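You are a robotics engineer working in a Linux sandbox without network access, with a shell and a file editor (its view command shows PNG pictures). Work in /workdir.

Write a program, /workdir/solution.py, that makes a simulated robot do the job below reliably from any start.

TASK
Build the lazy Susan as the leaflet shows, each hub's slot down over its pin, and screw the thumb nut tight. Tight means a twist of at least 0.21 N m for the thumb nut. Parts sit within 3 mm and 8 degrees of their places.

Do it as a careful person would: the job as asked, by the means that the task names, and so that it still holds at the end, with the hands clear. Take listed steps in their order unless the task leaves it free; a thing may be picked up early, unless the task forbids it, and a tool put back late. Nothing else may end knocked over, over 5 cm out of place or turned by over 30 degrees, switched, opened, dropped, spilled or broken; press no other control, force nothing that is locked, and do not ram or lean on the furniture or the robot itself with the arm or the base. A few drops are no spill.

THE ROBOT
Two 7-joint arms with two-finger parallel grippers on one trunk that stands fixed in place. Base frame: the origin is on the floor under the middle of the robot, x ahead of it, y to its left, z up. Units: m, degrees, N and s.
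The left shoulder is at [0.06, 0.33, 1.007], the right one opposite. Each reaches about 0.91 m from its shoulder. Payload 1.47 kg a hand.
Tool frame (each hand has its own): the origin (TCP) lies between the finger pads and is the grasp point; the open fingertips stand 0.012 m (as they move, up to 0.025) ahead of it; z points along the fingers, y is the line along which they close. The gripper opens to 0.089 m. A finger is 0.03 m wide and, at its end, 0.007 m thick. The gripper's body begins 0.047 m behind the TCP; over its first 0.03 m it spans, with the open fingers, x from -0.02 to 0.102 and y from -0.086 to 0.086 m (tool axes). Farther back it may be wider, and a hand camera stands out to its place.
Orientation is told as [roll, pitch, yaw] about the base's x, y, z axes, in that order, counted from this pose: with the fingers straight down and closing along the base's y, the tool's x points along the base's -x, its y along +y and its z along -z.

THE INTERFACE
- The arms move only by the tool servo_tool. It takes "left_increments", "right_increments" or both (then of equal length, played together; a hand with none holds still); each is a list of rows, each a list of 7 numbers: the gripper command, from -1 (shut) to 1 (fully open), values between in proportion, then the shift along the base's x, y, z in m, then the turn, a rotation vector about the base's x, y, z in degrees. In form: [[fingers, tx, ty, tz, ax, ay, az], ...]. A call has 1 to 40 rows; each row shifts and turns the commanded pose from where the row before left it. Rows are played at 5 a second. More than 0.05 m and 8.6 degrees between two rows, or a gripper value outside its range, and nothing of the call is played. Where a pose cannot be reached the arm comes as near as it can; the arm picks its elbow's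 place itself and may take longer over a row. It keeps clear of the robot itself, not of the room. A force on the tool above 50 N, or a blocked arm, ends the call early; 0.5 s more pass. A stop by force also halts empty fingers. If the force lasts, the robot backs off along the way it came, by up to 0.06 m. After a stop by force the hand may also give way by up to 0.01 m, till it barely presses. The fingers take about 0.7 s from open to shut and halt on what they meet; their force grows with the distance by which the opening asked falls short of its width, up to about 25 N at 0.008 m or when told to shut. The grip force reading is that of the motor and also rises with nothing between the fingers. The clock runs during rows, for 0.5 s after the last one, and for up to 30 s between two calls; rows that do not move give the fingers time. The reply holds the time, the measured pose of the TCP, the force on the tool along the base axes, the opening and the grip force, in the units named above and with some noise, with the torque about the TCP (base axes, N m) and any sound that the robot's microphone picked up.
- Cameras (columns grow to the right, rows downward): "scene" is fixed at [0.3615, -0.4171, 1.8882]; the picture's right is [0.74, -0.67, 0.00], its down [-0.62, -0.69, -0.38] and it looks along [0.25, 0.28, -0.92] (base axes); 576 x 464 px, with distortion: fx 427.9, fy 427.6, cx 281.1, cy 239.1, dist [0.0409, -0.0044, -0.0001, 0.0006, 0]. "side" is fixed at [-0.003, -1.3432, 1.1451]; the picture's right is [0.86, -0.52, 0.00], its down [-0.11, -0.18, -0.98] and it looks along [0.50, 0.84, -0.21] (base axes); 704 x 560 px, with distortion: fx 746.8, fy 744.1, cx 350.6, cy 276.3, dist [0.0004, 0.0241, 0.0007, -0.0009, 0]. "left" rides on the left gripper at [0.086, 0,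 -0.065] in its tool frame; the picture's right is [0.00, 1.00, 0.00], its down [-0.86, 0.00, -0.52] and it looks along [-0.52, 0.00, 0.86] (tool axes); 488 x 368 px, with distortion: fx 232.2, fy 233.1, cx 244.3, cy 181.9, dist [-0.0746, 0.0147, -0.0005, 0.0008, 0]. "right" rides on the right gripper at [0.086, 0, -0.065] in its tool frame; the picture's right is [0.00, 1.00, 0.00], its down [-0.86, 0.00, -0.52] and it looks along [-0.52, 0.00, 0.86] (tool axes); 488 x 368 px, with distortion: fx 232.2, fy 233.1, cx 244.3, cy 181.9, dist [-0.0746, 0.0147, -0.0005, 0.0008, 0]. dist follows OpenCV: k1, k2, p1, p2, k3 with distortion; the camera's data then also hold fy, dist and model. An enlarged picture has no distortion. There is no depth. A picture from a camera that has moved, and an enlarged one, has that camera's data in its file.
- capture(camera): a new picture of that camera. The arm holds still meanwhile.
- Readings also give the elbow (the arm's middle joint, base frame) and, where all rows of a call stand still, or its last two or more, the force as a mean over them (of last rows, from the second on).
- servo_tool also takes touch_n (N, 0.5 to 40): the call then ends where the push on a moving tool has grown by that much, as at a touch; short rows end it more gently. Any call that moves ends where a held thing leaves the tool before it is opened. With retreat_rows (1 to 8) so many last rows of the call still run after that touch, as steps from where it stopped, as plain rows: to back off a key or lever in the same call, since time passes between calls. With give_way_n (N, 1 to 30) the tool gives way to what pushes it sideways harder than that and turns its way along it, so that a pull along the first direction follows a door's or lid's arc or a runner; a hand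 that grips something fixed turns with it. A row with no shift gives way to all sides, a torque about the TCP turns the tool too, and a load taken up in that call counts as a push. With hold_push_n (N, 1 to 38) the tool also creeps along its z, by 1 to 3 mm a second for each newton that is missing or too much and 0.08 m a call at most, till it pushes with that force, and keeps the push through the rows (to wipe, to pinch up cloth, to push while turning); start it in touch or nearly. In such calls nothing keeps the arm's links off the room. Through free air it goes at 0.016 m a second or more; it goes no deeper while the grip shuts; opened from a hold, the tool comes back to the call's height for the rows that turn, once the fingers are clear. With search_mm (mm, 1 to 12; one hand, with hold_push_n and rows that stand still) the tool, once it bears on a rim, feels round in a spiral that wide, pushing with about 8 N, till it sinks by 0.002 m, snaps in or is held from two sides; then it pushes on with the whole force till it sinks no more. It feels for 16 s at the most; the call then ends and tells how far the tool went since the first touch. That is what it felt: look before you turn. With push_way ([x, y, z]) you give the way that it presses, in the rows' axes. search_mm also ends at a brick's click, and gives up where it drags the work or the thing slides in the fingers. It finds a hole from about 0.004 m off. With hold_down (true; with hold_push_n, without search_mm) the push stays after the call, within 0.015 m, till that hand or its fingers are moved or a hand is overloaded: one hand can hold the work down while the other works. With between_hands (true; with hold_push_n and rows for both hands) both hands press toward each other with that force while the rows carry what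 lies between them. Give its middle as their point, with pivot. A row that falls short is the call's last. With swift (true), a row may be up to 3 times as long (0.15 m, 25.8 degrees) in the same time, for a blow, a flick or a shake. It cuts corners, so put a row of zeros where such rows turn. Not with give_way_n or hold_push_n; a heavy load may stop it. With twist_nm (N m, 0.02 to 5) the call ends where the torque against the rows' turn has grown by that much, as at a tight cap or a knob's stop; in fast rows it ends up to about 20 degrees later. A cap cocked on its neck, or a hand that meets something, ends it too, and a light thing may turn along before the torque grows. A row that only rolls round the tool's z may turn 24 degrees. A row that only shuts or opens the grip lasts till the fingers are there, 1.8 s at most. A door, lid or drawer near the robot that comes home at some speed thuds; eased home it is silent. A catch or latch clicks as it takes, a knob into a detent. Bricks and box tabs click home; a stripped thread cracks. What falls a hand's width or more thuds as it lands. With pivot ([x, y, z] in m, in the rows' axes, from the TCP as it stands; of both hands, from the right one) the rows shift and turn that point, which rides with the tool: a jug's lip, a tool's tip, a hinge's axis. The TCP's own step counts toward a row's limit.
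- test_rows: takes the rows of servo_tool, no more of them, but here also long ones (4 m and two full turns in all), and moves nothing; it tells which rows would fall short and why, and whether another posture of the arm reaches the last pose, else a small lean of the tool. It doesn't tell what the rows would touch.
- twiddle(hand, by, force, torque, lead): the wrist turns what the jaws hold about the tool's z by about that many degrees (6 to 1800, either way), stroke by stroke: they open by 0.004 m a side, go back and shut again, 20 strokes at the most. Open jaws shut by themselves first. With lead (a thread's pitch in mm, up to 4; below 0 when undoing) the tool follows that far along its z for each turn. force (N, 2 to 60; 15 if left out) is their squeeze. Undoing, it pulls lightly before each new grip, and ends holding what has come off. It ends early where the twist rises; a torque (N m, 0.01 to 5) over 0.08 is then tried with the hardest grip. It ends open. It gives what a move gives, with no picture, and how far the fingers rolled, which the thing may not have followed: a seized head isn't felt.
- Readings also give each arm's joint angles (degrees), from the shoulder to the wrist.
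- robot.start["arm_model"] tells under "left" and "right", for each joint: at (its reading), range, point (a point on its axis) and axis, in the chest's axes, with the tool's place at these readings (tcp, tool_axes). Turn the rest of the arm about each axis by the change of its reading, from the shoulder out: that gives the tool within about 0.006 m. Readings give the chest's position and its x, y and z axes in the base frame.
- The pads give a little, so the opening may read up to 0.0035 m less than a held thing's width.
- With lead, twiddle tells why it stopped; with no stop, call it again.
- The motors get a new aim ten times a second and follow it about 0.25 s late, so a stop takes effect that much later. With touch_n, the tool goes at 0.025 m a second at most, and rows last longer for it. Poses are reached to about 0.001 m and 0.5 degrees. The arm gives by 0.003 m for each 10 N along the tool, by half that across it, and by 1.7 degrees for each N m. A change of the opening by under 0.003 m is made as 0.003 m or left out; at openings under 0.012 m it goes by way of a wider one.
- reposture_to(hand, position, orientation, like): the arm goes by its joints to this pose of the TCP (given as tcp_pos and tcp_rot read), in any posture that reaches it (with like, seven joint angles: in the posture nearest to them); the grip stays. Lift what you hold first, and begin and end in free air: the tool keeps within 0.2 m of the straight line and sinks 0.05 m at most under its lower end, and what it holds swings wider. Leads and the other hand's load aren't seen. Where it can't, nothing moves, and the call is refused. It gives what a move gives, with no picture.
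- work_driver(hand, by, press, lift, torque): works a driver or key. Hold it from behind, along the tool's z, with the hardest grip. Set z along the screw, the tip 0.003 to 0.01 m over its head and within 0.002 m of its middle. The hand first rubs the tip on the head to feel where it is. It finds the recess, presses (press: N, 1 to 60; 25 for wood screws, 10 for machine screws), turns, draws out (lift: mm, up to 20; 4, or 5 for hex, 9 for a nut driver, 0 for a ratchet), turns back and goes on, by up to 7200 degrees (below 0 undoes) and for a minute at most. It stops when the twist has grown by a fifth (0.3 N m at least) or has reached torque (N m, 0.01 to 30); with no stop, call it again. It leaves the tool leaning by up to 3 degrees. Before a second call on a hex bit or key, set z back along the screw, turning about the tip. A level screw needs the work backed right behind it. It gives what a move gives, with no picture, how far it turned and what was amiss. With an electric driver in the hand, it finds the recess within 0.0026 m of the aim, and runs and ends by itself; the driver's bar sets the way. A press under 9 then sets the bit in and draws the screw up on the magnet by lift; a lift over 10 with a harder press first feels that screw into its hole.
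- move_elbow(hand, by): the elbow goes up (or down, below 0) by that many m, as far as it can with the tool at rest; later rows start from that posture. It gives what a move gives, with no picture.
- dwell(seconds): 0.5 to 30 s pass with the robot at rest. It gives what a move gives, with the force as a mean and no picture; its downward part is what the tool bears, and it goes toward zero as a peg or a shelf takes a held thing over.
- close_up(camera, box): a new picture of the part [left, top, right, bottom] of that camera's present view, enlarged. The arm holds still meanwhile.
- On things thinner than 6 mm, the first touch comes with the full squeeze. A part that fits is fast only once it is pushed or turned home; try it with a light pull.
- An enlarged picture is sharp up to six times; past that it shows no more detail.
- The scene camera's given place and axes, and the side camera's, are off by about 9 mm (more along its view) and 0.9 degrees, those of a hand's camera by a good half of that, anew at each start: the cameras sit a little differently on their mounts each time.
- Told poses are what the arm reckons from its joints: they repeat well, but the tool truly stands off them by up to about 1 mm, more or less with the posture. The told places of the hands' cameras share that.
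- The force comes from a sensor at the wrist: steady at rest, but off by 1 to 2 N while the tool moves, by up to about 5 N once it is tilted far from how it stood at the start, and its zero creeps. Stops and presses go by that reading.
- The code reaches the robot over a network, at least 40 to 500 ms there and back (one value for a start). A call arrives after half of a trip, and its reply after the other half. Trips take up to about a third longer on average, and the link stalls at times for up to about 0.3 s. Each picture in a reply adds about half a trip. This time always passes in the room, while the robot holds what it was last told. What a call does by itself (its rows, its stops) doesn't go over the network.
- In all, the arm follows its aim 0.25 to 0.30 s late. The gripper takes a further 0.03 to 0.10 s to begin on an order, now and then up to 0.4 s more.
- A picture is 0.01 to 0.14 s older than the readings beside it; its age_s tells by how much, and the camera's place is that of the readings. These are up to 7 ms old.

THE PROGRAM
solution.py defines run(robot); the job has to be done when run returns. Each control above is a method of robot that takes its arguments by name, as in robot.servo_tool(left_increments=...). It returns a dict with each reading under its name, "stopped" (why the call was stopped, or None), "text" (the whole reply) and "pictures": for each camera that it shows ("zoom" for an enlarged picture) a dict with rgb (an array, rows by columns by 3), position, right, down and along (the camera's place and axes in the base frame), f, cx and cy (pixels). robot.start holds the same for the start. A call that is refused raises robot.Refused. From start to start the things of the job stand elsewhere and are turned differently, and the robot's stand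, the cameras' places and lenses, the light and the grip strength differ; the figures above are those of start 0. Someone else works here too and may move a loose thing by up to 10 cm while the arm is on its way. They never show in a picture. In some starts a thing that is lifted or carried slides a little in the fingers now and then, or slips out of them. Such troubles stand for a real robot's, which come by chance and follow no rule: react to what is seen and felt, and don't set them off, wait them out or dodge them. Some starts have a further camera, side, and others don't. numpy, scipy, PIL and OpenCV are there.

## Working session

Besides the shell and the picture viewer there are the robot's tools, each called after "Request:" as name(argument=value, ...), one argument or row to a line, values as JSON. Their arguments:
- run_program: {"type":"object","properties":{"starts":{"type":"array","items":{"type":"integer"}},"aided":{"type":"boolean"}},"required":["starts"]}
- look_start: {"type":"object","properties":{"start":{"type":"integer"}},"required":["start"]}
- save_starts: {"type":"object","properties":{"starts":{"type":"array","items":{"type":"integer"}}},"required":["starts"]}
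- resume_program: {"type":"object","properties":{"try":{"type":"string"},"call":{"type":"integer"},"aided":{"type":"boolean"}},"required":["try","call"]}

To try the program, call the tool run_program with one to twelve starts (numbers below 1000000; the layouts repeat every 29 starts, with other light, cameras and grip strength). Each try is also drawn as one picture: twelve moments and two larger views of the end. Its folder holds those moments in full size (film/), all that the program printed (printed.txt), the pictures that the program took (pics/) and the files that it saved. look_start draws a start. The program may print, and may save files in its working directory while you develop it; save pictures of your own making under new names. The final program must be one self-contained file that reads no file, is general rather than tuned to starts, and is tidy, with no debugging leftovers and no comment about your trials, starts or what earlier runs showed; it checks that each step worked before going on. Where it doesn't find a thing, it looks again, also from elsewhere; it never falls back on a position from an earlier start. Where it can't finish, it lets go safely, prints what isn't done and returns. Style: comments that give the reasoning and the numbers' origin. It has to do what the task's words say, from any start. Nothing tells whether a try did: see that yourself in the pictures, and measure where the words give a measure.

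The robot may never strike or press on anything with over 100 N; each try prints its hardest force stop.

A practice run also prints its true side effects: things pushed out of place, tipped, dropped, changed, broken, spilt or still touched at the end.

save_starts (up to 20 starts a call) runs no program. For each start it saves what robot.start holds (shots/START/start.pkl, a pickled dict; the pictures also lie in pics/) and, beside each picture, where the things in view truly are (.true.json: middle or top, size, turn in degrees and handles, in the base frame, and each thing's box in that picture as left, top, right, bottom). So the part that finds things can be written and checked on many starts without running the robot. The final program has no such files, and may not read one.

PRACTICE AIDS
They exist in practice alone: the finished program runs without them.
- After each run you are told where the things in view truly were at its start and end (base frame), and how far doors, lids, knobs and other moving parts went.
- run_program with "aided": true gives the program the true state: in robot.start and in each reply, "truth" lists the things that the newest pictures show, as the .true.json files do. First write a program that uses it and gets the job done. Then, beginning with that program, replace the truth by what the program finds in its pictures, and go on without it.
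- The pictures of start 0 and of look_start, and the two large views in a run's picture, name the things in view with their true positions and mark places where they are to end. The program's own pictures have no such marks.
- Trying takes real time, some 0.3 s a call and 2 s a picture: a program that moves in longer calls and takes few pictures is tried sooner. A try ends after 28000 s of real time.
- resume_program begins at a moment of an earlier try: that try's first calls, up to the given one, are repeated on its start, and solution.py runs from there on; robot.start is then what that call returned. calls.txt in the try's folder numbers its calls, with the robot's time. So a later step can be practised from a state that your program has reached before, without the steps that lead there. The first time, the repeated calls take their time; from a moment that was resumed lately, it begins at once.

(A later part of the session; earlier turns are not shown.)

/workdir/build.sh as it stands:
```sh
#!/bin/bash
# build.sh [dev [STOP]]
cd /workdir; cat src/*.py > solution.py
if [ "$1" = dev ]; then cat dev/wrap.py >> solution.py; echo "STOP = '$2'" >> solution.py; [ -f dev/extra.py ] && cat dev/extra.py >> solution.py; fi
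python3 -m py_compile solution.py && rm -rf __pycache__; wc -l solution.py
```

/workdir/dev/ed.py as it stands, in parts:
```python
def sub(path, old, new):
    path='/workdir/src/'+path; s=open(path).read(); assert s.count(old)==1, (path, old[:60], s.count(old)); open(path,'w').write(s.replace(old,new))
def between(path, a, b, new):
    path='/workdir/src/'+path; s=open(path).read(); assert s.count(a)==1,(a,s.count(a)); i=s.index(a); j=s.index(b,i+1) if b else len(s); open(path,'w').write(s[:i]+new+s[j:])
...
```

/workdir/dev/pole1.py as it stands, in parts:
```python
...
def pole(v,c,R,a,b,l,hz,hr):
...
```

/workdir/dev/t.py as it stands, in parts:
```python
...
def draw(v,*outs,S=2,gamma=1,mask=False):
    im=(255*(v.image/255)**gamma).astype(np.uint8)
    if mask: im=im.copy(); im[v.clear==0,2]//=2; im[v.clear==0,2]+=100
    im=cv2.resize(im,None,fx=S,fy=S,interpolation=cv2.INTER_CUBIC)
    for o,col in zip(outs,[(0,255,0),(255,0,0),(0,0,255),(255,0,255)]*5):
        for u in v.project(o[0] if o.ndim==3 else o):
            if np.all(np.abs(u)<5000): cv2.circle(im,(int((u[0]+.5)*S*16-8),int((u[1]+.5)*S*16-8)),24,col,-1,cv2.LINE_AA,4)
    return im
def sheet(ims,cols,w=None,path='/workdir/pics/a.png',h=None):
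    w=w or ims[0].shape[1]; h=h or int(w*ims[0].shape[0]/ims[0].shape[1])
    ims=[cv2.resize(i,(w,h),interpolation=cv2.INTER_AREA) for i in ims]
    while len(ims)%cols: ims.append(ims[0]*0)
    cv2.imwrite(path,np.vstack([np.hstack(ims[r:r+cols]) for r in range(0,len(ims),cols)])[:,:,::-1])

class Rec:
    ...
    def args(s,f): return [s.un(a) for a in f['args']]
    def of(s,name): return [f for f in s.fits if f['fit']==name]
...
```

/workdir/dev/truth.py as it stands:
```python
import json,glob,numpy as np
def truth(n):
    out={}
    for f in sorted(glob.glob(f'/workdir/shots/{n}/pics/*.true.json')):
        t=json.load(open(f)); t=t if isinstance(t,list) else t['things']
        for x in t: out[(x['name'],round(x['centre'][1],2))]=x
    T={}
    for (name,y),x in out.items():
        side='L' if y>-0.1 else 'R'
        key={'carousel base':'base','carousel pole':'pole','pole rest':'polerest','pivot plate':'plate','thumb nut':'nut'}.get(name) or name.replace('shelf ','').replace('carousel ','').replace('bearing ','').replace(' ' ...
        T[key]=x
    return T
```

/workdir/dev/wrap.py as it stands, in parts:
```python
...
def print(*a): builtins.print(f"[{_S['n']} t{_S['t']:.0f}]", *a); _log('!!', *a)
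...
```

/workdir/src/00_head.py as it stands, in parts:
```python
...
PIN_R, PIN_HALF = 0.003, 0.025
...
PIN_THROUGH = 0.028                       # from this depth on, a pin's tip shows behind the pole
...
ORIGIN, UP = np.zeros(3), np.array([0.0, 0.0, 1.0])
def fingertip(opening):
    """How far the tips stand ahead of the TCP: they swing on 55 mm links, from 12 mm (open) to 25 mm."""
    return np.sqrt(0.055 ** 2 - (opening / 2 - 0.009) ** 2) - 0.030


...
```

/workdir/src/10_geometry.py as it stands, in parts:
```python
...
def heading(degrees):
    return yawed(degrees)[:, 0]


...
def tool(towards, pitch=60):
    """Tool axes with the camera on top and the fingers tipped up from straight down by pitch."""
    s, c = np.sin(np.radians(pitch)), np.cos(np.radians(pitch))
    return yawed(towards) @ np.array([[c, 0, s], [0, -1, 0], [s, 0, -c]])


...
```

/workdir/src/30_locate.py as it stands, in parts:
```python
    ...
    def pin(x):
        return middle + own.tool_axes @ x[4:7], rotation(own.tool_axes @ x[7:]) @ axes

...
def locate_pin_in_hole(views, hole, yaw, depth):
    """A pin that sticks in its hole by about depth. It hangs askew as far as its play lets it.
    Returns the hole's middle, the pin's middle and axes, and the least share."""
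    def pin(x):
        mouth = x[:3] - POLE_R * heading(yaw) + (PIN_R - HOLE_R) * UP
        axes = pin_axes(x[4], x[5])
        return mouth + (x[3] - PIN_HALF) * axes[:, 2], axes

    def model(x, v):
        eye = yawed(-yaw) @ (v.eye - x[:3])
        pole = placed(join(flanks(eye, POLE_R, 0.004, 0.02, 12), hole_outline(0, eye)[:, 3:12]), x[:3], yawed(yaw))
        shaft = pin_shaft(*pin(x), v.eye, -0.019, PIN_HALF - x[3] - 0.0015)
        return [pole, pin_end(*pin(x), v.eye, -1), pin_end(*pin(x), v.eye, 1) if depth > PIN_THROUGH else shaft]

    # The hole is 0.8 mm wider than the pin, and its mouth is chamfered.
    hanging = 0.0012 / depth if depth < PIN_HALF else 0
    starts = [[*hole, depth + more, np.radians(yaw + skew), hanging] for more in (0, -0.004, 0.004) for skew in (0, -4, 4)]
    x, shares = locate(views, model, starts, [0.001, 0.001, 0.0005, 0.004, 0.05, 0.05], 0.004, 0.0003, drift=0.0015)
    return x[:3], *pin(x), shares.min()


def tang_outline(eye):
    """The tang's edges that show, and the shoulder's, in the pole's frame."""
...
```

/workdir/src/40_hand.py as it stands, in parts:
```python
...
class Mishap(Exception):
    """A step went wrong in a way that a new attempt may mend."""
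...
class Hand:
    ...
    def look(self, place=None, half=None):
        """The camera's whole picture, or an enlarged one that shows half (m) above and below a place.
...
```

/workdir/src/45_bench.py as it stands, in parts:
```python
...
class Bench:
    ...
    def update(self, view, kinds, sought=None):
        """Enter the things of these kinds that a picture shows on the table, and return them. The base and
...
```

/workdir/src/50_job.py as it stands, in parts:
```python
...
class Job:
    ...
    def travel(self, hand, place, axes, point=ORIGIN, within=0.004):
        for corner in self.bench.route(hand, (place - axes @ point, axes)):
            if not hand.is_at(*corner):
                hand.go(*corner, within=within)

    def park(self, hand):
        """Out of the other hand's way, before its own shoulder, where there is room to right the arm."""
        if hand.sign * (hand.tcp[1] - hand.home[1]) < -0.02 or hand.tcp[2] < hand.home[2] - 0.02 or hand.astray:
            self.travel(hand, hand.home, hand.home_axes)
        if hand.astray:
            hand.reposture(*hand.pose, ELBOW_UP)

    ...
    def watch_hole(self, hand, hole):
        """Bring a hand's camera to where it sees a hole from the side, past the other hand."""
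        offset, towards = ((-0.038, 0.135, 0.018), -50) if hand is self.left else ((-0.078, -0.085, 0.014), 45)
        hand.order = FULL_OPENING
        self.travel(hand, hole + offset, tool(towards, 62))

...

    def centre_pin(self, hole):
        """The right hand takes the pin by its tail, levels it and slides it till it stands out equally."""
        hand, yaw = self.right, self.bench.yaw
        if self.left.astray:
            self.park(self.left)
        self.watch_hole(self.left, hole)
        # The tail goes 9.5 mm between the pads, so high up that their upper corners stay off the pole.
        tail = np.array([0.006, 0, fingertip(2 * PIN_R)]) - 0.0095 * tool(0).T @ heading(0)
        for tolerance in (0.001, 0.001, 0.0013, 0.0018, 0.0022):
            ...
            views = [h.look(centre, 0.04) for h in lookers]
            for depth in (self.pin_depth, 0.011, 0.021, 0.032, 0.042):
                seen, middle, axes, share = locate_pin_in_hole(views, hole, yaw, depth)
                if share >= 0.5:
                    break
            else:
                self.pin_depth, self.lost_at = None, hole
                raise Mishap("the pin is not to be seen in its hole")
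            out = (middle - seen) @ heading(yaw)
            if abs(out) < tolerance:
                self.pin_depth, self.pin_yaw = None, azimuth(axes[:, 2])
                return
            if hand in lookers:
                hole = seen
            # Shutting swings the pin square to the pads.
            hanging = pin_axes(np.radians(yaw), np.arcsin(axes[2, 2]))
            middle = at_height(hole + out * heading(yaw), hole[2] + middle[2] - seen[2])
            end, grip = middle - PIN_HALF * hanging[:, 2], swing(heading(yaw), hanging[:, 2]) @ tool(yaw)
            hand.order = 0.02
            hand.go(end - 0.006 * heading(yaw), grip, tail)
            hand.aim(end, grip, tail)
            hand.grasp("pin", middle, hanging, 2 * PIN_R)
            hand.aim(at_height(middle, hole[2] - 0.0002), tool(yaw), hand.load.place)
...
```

```bash
cd /workdir/dev; cat t.py; cat > v2.py <<'E'
from t import *
import t, glob
g=locate_pin_in_hole.__globals__
_loc=g['locate']; last={}
def spy(views,model,*a,**k):
    x,s=_loc(views,model,*a,**k); last.update(x=x,s=s,model=model); return x,s
g['locate']=spy
ims=[]
for run in sorted(r.split('/')[-1] for r in glob.glob('../runs/06[05]_start*')):
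    R=Rec(run); row=[]
    for f in R.of('locate_pin_in_hole'):
        a=R.args(f)
        if len(a[0])<2: continue
        locate_pin_in_hole(*a); row.append(str(last['s'].round(2)))
        if last['s'].min()<0.62:
            ims+=[draw(v,*last['model'](last['x'],v),S=2) for v in a[0]]
    print(run,*row)
sheet(ims[:6],2,w=620,h=470)
E
python3 v2.py
```

```text
import glob,pickle,sys,time
for f in sorted(glob.glob('/workdir/src/*.py')): exec(compile(open(f).read(),f,'exec'))
np.set_printoptions(precision=4,suppress=True,linewidth=200)
sys.path.insert(0,'/workdir/dev')
from truth import truth
STARTS=(0,3,5,9,12,16,21,26)
def load(run): return pickle.load(open(f'/workdir/runs/{run}/log.pkl','rb'))
def view(p,m=None): return View(p,p['state'][p['cam']+'_opening'] if 'state' in p else p['opening'],np.zeros(7) if m is None else m)
def draw(v,*outs,S=2,gamma=1,mask=False):
    im=(255*(v.image/255)**gamma).astype(np.uint8)
    if mask: im=im.copy(); im[v.clear==0,2]//=2; im[v.clear==0,2]+=100
    im=cv2.resize(im,None,fx=S,fy=S,interpolation=cv2.INTER_CUBIC)
    for o,col in zip(outs,[(0,255,0),(255,0,0),(0,0,255),(255,0,255)]*5):
        for u in v.project(o[0] if o.ndim==3 else o):
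            if np.all(np.abs(u)<5000): cv2.circle(im,(int((u[0]+.5)*S*16-8),int((u[1]+.5)*S*16-8)),24,col,-1,cv2.LINE_AA,4)
    return im
def sheet(ims,cols,w=None,path='/workdir/pics/a.png',h=None):
    w=w or ims[0].shape[1]; h=h or int(w*ims[0].shape[0]/ims[0].shape[1])
    ims=[cv2.resize(i,(w,h),interpolation=cv2.INTER_AREA) for i in ims]
    while len(ims)%cols: ims.append(ims[0]*0)
    cv2.imwrite(path,np.vstack([np.hstack(ims[r:r+cols]) for r in range(0,len(ims),cols)])[:,:,::-1])

class Rec:
    def __init__(s,run):
        s.pics={}; s.fits=[]
        with open(f'/workdir/runs/{run}/rec.pkl','rb') as f:
            while True:
                try: x=pickle.load(f)
                except Exception: break
                if 'pic' in x: s.pics[x['pic']['n']]=x['pic']
                else: s.fits.append(x)
    def pic(s,n):
        p=dict(s.pics[n]); p['rgb']=cv2.imdecode(p['rgb'],1); return p
    def un(s,x):
        if isinstance(x,dict) and 'view' in x:
            v=View(s.pic(x['view']),x['opening'],x['mount']); v.n=x['view']; return v
        return [s.un(y) for y in x] if isinstance(x,list) else x
    def args(s,f): return [s.un(a) for a in f['args']]
    def of(s,name): return [f for f in s.fits if f['fit']==name]
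def label(im,t):
    im=np.ascontiguousarray(im); cv2.putText(im,str(t),(4,int(im.shape[1]/28)),0,im.shape[1]/800,(255,255,0),max(1,im.shape[1]//480)); return im
060_start120 [0.94 0.89 0.75] [0.97 1.   0.68]
060_start121 [0.91 0.75 0.75] [0.97 0.96 0.79]
060_start122 [0.94 0.75 0.82] [0.88 1.   0.93]
060_start123 [0.91 0.75 0.93] [0.91 1.   1.  ]
060_start124 [0.94 1.   0.79] [0.97 0.93 0.79]
060_start125 [0.94 1.   0.82] [0.91 0.86 0.86]
060_start126 [0.94 1.   0.82] [0.94 0.96 0.68]
060_start127 [1.   1.   0.86] [0.97 0.82 0.93]
060_start128 [1.   1.   0.86] [0.91 0.96 0.75]
060_start129 [0.97 1.   1.  ] [0.85 0.68 0.86]
065_start130 [0.94 1.   0.82] [1.   0.82 0.71]
065_start131 [0.94 1.   1.  ] [0.94 0.93 0.57]
065_start132 [0.91 1.   0.86] [0.85 0.82 0.75]
065_start133 [0.94 1.   0.96] [0.85 0.93 0.96]
065_start134 [0.97 1.   0.75] [0.85 0.61 0.71]
065_start135 [0.97 0.89 0.82] [0.88 0.67 0.86]
065_start136 [0.88 0.79 0.75] [0.94 1.   0.5 ]
065_start137 [0.97 1.   0.75] [0.94 0.75 0.71]
065_start138 [0.91 0.75 0.89] [0.91 0.86 0.96] [0.97 1.   0.75]
065_start139 [0.97 0.96 0.89] [0.91 0.75 0.75]
065_start140 [0.97 1.   0.75] [0.97 1.   1.  ]
065_start141 [0.97 0.75 0.79] [0.94 0.86 0.79]
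```

View /workdir/pics/a.png

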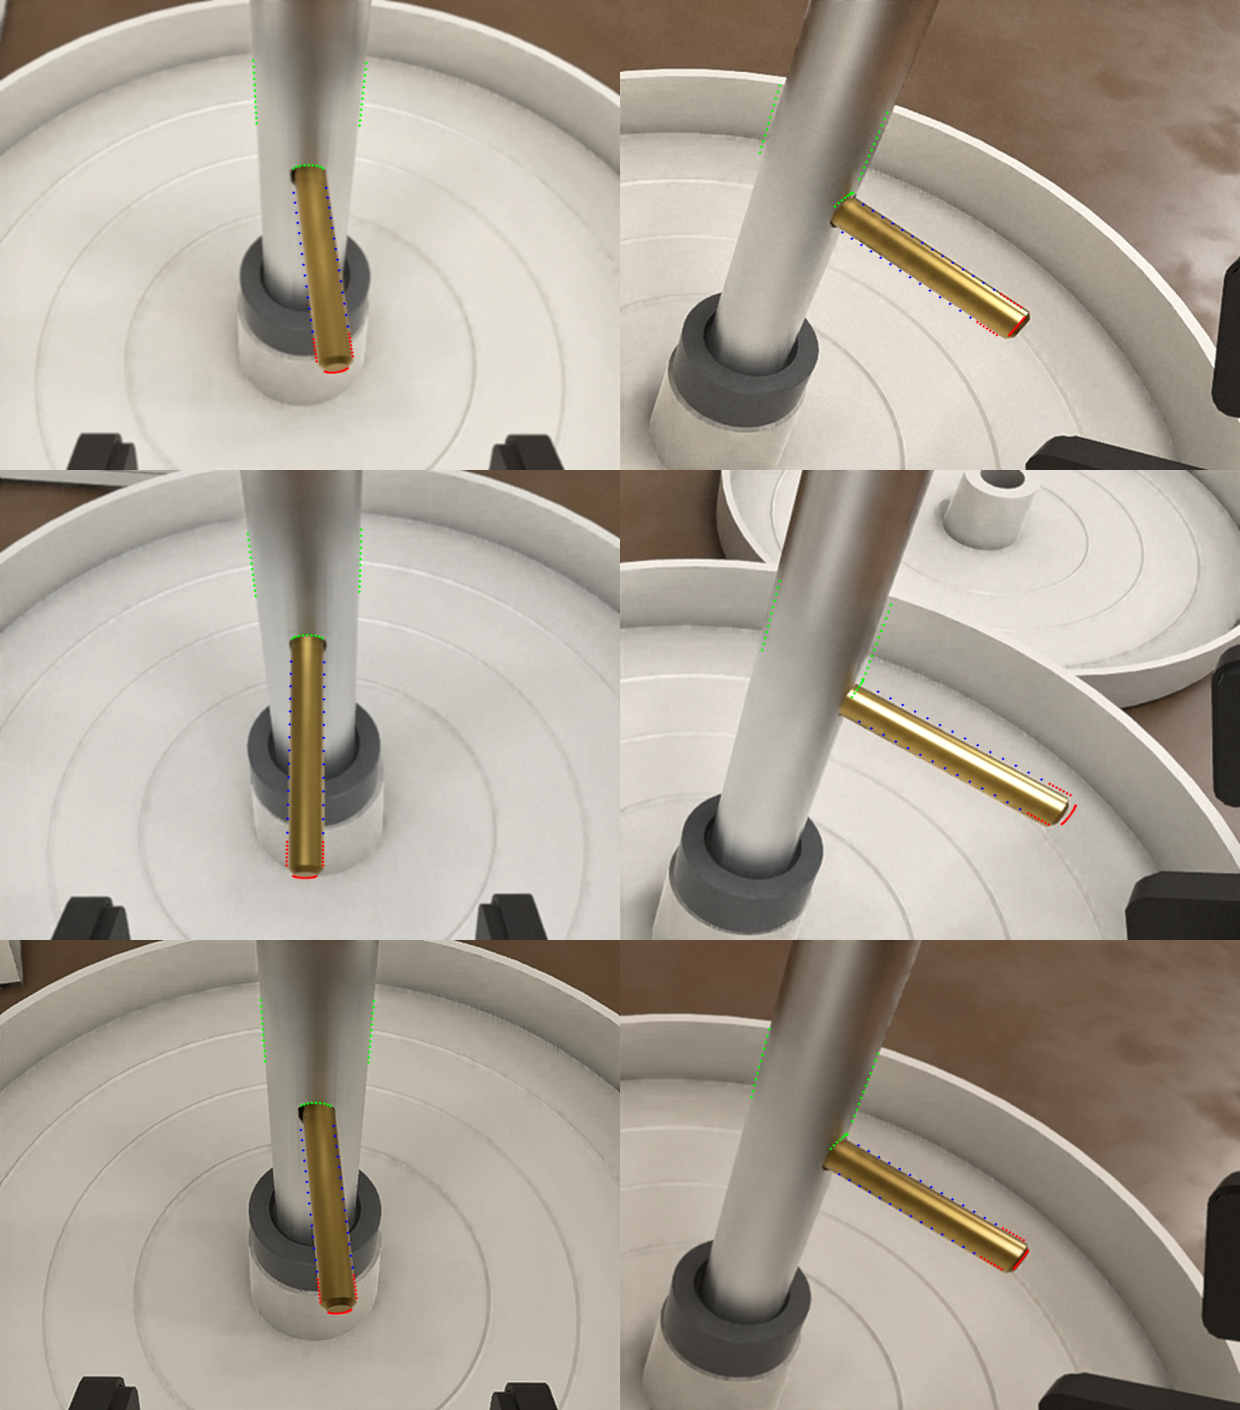

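```bash
cd /workdir/dev; cat > v3.py <<'E'
from t import *
import glob
g=locate_pin_in_hole.__globals__
_loc=g['locate']; last={}
def spy(views,model,*a,**k):
    x,s=_loc(views,model,*a,**k); last.update(x=x,s=s,model=model); return x,s
g['locate']=spy
A=[];B=[];C=[]
for run in sorted(r.split('/')[-1] for r in glob.glob('../runs/06[05]_start*')):
    R=Rec(run)
    for f in R.of('locate_pin_in_hole'):
        a=R.args(f)
        if len(a[0])<2:
            locate_pin_in_hole(*a); C.append(last['s'])
            locate_pin_in_hole(*a[:3],0.011); A.append(last['s'])
        else:
            for d in (0.021,0.032,0.042):
                o=locate_pin_in_hole(*a[:3],d); B.append([d,*last['s'],(o[1]-f['out'][1])[0]*1e3])
A=np.array(A);B=np.array(B);C=np.array(C)
print('empty place: end share',np.sort(A[:,1])[-10:].round(2))
print('centred: ',np.sort(C,0)[:4].round(2))
for d in (0.021,0.032,0.042):
    b=B[B[:,0]==d]; m=b[:,1:4].min(1); w=np.abs(b[:,4])>2
    print(d,'wrong fits',w.sum(),'of',len(b),'their least shares',np.sort(m[w])[-8:].round(2),'end',np.sort(b[w,2])[-8:].round(2))
E
python3 v3.py
```

```text
empty place: end share [0.29 0.29 0.32 0.32 0.32 0.35 0.39 0.39 0.43 0.54]
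centred:  [[0.81 0.79 0.93]
 [0.81 0.82 1.  ]
 [0.85 0.86 1.  ]
 [0.85 0.89 1.  ]]
0.021 wrong fits 9 of 45 their least shares [0.41 0.41 0.64 0.68 0.75 0.75 0.81 0.89] end [0.71 0.75 0.78 0.86 0.89 0.96 0.96 1.  ]
0.032 wrong fits 45 of 45 their least shares [0.39 0.39 0.43 0.43 0.46 0.46 0.57 0.57] end [0.68 0.68 0.68 0.7  0.7  0.71 0.71 0.71]
0.042 wrong fits 45 of 45 their least shares [0.29 0.29 0.3  0.3  0.33 0.36 0.39 0.44] end [0.58 0.59 0.61 0.61 0.61 0.64 0.64 0.68]
```

```bash
cd /workdir/dev; cat > /tmp/e.py <<'E'
import sys; sys.path.insert(0,'/workdir/dev')
from ed import *
sub(L,"""0.004, 0.0003, drift=0.0015)
    return x[:3], *pin(x), shares.min()
""","""0.004, 0.0003, drift=0.0015)
    if depth <= PIN_THROUGH:
        shares[2] += 0.2    # a highlight on the brass may hide one of the shaft's two flanks
    return x[:3], *pin(x), shares.min()
""")
between(J,"    def centre_pin(self, hole):","            out = (middle - seen) @ heading(yaw)",'''    def see_pin_in_hole(self, hole, tail):
        """Both cameras look at a pin that sticks in its hole, if need be a second time from higher up; once it
        is through, the left one alone sees both its ends. Returns the hole's middle, the pin's middle and axes."""
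        yaw = self.bench.yaw
        for lift in (0, 0.015):
            self.watch_hole(self.left, hole + lift * UP)
            self.right.order = 0.05
            self.travel(self.right, hole + lift * UP - 0.075 * heading(yaw), tool(yaw), tail)
            lookers = [self.left] if self.pin_depth > PIN_THROUGH else [self.right, self.left]
            views = [hand.look(hole + (self.pin_depth - 0.0345) * heading(yaw), 0.04) for hand in lookers]
            for depth in (self.pin_depth, 0.011, 0.021, 0.032, 0.042):
                *found, share = locate_pin_in_hole(views, hole, yaw, depth)
                if share >= 0.5:
                    return found
        self.pin_depth, self.lost_at = None, hole
        raise Mishap("the pin is not to be seen in its hole")

    def centre_pin(self, hole):
        """The right hand takes the pin by its tail, levels it and slides it till it stands out equally."""
        hand, yaw = self.right, self.bench.yaw
        if self.left.astray:
            self.park(self.left)
        # The tail goes 9.5 mm between the pads, so high up that their upper corners stay off the pole.
        tail = np.array([0.006, 0, fingertip(2 * PIN_R)]) - 0.0095 * tool(0).T @ heading(0)
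        for tolerance in (0.001, 0.001, 0.0013, 0.0018, 0.0022):
            seen, middle, axes = self.see_pin_in_hole(hole, tail)
''')
sub(J,"""            if hand in lookers:
                hole = seen
""","""            if self.pin_depth <= PIN_THROUGH:   # then the right hand's own camera has seen it
                hole = seen
""")
E
cat ed.py; python3 /tmp/e.py; cd ..; grep -n "def see_pin_in_hole" -A52 src/50_job.py
```

```text
def sub(path, old, new):
    path='/workdir/src/'+path; s=open(path).read(); assert s.count(old)==1, (path, old[:60], s.count(old)); open(path,'w').write(s.replace(old,new))
def between(path, a, b, new):
    path='/workdir/src/'+path; s=open(path).read(); assert s.count(a)==1,(a,s.count(a)); i=s.index(a); j=s.index(b,i+1) if b else len(s); open(path,'w').write(s[:i]+new+s[j:])
H,G,V,L,S,A,B,J='00_head.py 10_geometry.py 20_view.py 30_locate.py 35_spot.py 40_hand.py 45_bench.py 50_job.py'.split()
482:    def see_pin_in_hole(self, hole, tail):
483-        """Both cameras look at a pin that sticks in its hole, if need be a second time from higher up; once it
484-        is through, the left one alone sees both its ends. Returns the hole's middle, the pin's middle and axes."""
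485-        yaw = self.bench.yaw
486-        for lift in (0, 0.015):
487-            self.watch_hole(self.left, hole + lift * UP)
488-            self.right.order = 0.05
489-            self.travel(self.right, hole + lift * UP - 0.075 * heading(yaw), tool(yaw), tail)
490-            lookers = [self.left] if self.pin_depth > PIN_THROUGH else [self.right, self.left]
491-            views = [hand.look(hole + (self.pin_depth - 0.0345) * heading(yaw), 0.04) for hand in lookers]
492-            for depth in (self.pin_depth, 0.011, 0.021, 0.032, 0.042):
493-                *found, share = locate_pin_in_hole(views, hole, yaw, depth)
494-                if share >= 0.5:
495-                    return found
496-        self.pin_depth, self.lost_at = None, hole
497-        raise Mishap("the pin is not to be seen in its hole")
498-
499-    def centre_pin(self, hole):
500-        """The right hand takes the pin by its tail, levels it and slides it till it stands out equally."""
501-        hand, yaw = self.right, self.bench.yaw
502-        if self.left.astray:
503-            self.park(self.left)
504-        # The tail goes 9.5 mm between the pads, so high up that their upper corners stay off the pole.
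505-        tail = np.array([0.006, 0, fingertip(2 * PIN_R)]) - 0.0095 * tool(0).T @ heading(0)
506-        for tolerance in (0.001, 0.001, 0.0013, 0.0018, 0.0022):
507-            seen, middle, axes = self.see_pin_in_hole(hole, tail)
508-            out = (middle - seen) @ heading(yaw)
509-            if abs(out) < tolerance:
510-                self.pin_depth, self.pin_yaw = None, azimuth(axes[:, 2])
511-                return
512-            if self.pin_depth <= PIN_THROUGH:   # then the right hand's own camera has seen it
513-                hole = seen
514-            # Shutting swings the pin square to the pads.
515-            hanging = pin_axes(np.radians(yaw), np.arcsin(axes[2, 2]))
516-            middle = at_height(hole + out * heading(yaw), hole[2] + middle[2] - seen[2])
517-            end, grip = middle - PIN_HALF * hanging[:, 2], swing(heading(yaw), hanging[:, 2]) @ tool(yaw)
518-            hand.order = 0.02
519-            hand.go(end - 0.006 * heading(yaw), grip, tail)
520-            hand.aim(end, grip, tail)
521-            hand.grasp("pin", middle, hanging, 2 * PIN_R)
522-            hand.aim(at_height(middle, hole[2] - 0.0002), tool(yaw), hand.load.place)
523-            short = hand.feel(hole, 4, hand.load.place, 0.002)
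524-            self.pin_depth = PIN_HALF + POLE_R + np.sign(out) * short
525-            hand.release(0.012)
526-            hand.shift(-0.02 * heading(yaw))
527-        raise Mishap("the pin does not slide home")
528-
529-    def fit_pin(self, height):
530-        if self.pin_depth is None:
531-            self.start_pin(height)
532-        self.centre_pin(self.bench.socket + height * UP)
533-        self.wanted.remove("pin")
534-
```

```bash
cd /workdir; cat > dev/extra.py <<'E'
_lpih = locate_pin_in_hole
_cnt = [0]
def locate_pin_in_hole(views, hole, yaw, depth):
    _cnt[0] += 1
    if _cnt[0] <= 5: return hole, hole, np.eye(3), 0.0
    return _lpih(views, hole, yaw, depth)
_spih = Job.see_pin_in_hole
def _sp(self, *a):
    _cnt[0] = 0
    return _spih(self, *a)
Job.see_pin_in_hole = _sp
E
./build.sh dev "upper hub"
```

```text
2185 solution.py
```

Request:
run_program(
  starts=[136,137],
  aided=true,
)

```text
start 136: the program ran to its end; ended at 533 s after 265 calls; force stops 0; side effects: none; picture: runs/067_start136/film.png
truly, at the start (base frame, m): carousel base middle [0.772, -0.109, 0.761], turned -94.0 degrees; carousel pole middle [0.55, -0.118, 0.759], turned 1.0 degrees; shelf pin middle [0.674, 0.071, 0.757], turned -67.0 degrees; shelf hub middle [0.561, 0.1, 0.751], turned -100.0 degrees; bearing ring middle [0.582, 0.168, 0.744], turned -77.0 degrees; carousel shelf middle [0.756, 0.26, 0.755], turned -91.0 degrees; shelf collar middle [0.575, 0.296, 0.747], turned -106.0 degrees; shelf pin middle [0.672, -0.269, 0.757], turned -85.0 degrees; shelf hub middle [0.573, -0.305, 0.751], turned -101.0 degrees; bearing ring middle [0.566, -0.376, 0.744], turned -99.0 degrees; carousel shelf middle [0.77, -0.442, 0.755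], turned -90.0 degrees; shelf collar middle [0.566, -0.488, 0.747], turned -99.0 degrees; pivot plate middle [0.573, 0.365, 0.746], turned -85.0 degrees; thumb nut middle [0.585, -0.585, 0.747], turned -109.0 degrees; pin rest middle [0.673, 0.072, 0.748], turned -67.0 degrees; pole rest middle [0.551, -0.118, 0.749], turned -89.0 degrees
truly, at the end (base frame, m): carousel base middle [0.772, -0.109, 0.761], turned -94.0 degrees; carousel pole middle [0.773, -0.109, 0.892], turned 86.0 degrees; shelf pin middle [0.773, -0.109, 0.917], turned -94.0 degrees; shelf hub middle [0.561, 0.1, 0.751], turned -100.0 degrees; bearing ring middle [0.773, -0.108, 0.822], turned -91.0 degrees; carousel shelf middle [0.756, 0.26, 0.755], turned -91.0 degrees; shelf collar middle [0.575, 0.296, 0.747], turned -106.0 degrees; shelf pin middle [0.772, -0.109, 0.801], turned -94.0 degrees; shelf hub middle [0.773, -0.109, 0.807], turned -94.0 degrees; bearing ring middle [0.566, -0.376, 0.744], turned -99.0 degrees; carousel shelf middle [0.773, -0.109, 0.841], turned -63.0 degrees; shelf collar middle [0.773, -0.109, 0.863], turned -63.0 degrees; pivot plate middle [0.573, 0.365, 0.746], turned -85.0 degrees; thumb nut middle [0.585, -0.585, 0.747], turned -109.0 degrees; pin rest middle [0.672, -0.268, 0.748], turned -85.0 degrees; pin rest middle [0.673, 0.072, 0.748], turned -67.0 degrees
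[263 t525] Stopped: dev stop. Not done: fit the upper hub, fit the upper ring, fit the upper shelf, fit the upper collar, fit the pivot plate, screw the thumb nut tight.
calls 265 time 532 cpu 81

start 137: the program ran to its end; ended at 502 s after 253 calls; force stops 0; side effects: none; picture: runs/067_start137/film.png
truly, at the start (base frame, m): carousel base middle [0.802, -0.106, 0.761], turned -88.0 degrees; carousel pole middle [0.588, -0.111, 0.759], turned 0.0 degrees; shelf pin middle [0.638, 0.067, 0.757], turned -112.0 degrees; shelf hub middle [0.57, 0.081, 0.751], turned -83.0 degrees; bearing ring middle [0.579, 0.21, 0.744], turned -99.0 degrees; carousel shelf middle [0.767, 0.254, 0.755], turned -83.0 degrees; shelf collar middle [0.57, 0.289, 0.747], turned -110.0 degrees; shelf pin middle [0.758, -0.281, 0.757], turned -73.0 degrees; shelf hub middle [0.577, -0.334, 0.751], turned -96.0 degrees; bearing ring middle [0.663, -0.276, 0.744], turned -97.0 degrees; carousel shelf middle [0.763, -0.468, 0.755], turned -87.0 degrees; shelf collar middle [0.582, -0.494, 0.747], turned -102.0 degrees; pivot plate middle [0.563, 0.385, 0.746], turned -81.0 degrees; thumb nut middle [0.568, -0.577, 0.747], turned -91.0 degrees; pole rest middle [0.589, -0.111, 0.749], turned -90.0 degrees; pin rest middle [0.638, 0.067, 0.748], turned -112.0 degrees
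truly, at the end (base frame, m): carousel base middle [0.802, -0.106, 0.761], turned -88.0 degrees; carousel pole middle [0.803, -0.106, 0.892], turned 92.0 degrees; shelf pin middle [0.802, -0.106, 0.917], turned -89.0 degrees; shelf hub middle [0.803, -0.106, 0.807], turned -90.0 degrees; bearing ring middle [0.579, 0.21, 0.744], turned -99.0 degrees; carousel shelf middle [0.803, -0.106, 0.841], turned -107.0 degrees; shelf collar middle [0.57, 0.289, 0.747], turned -110.0 degrees; shelf pin middle [0.803, -0.106, 0.801], turned -89.0 degrees; shelf hub middle [0.577, -0.334, 0.751], turned -96.0 degrees; bearing ring middle [0.802, -0.107, 0.822], turned -82.0 degrees; carousel shelf middle [0.763, -0.468, 0.755], turned -87.0 degrees; shelf collar middle [0.802, -0.106, 0.863], turned -60.0 degrees; pivot plate middle [0.563, 0.385, 0.746], turned -81.0 degrees; thumb nut middle [0.568, -0.577, 0.747], turned -91.0 degrees; pin rest middle [0.757, -0.28, 0.748], turned -73.0 degrees; pin rest middle [0.638, 0.067, 0.748], turned -112.0 degrees
[251 t494] Stopped: dev stop. Not done: fit the upper hub, fit the upper ring, fit the upper shelf, fit the upper collar, fit the pivot plate, screw the thumb nut tight.
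calls 253 time 502 cpu 80
```

```bash
cd /workdir; mv dev/extra.py dev/extra.secondlook; ./build.sh dev ""
```

```text
2174 solution.py
```

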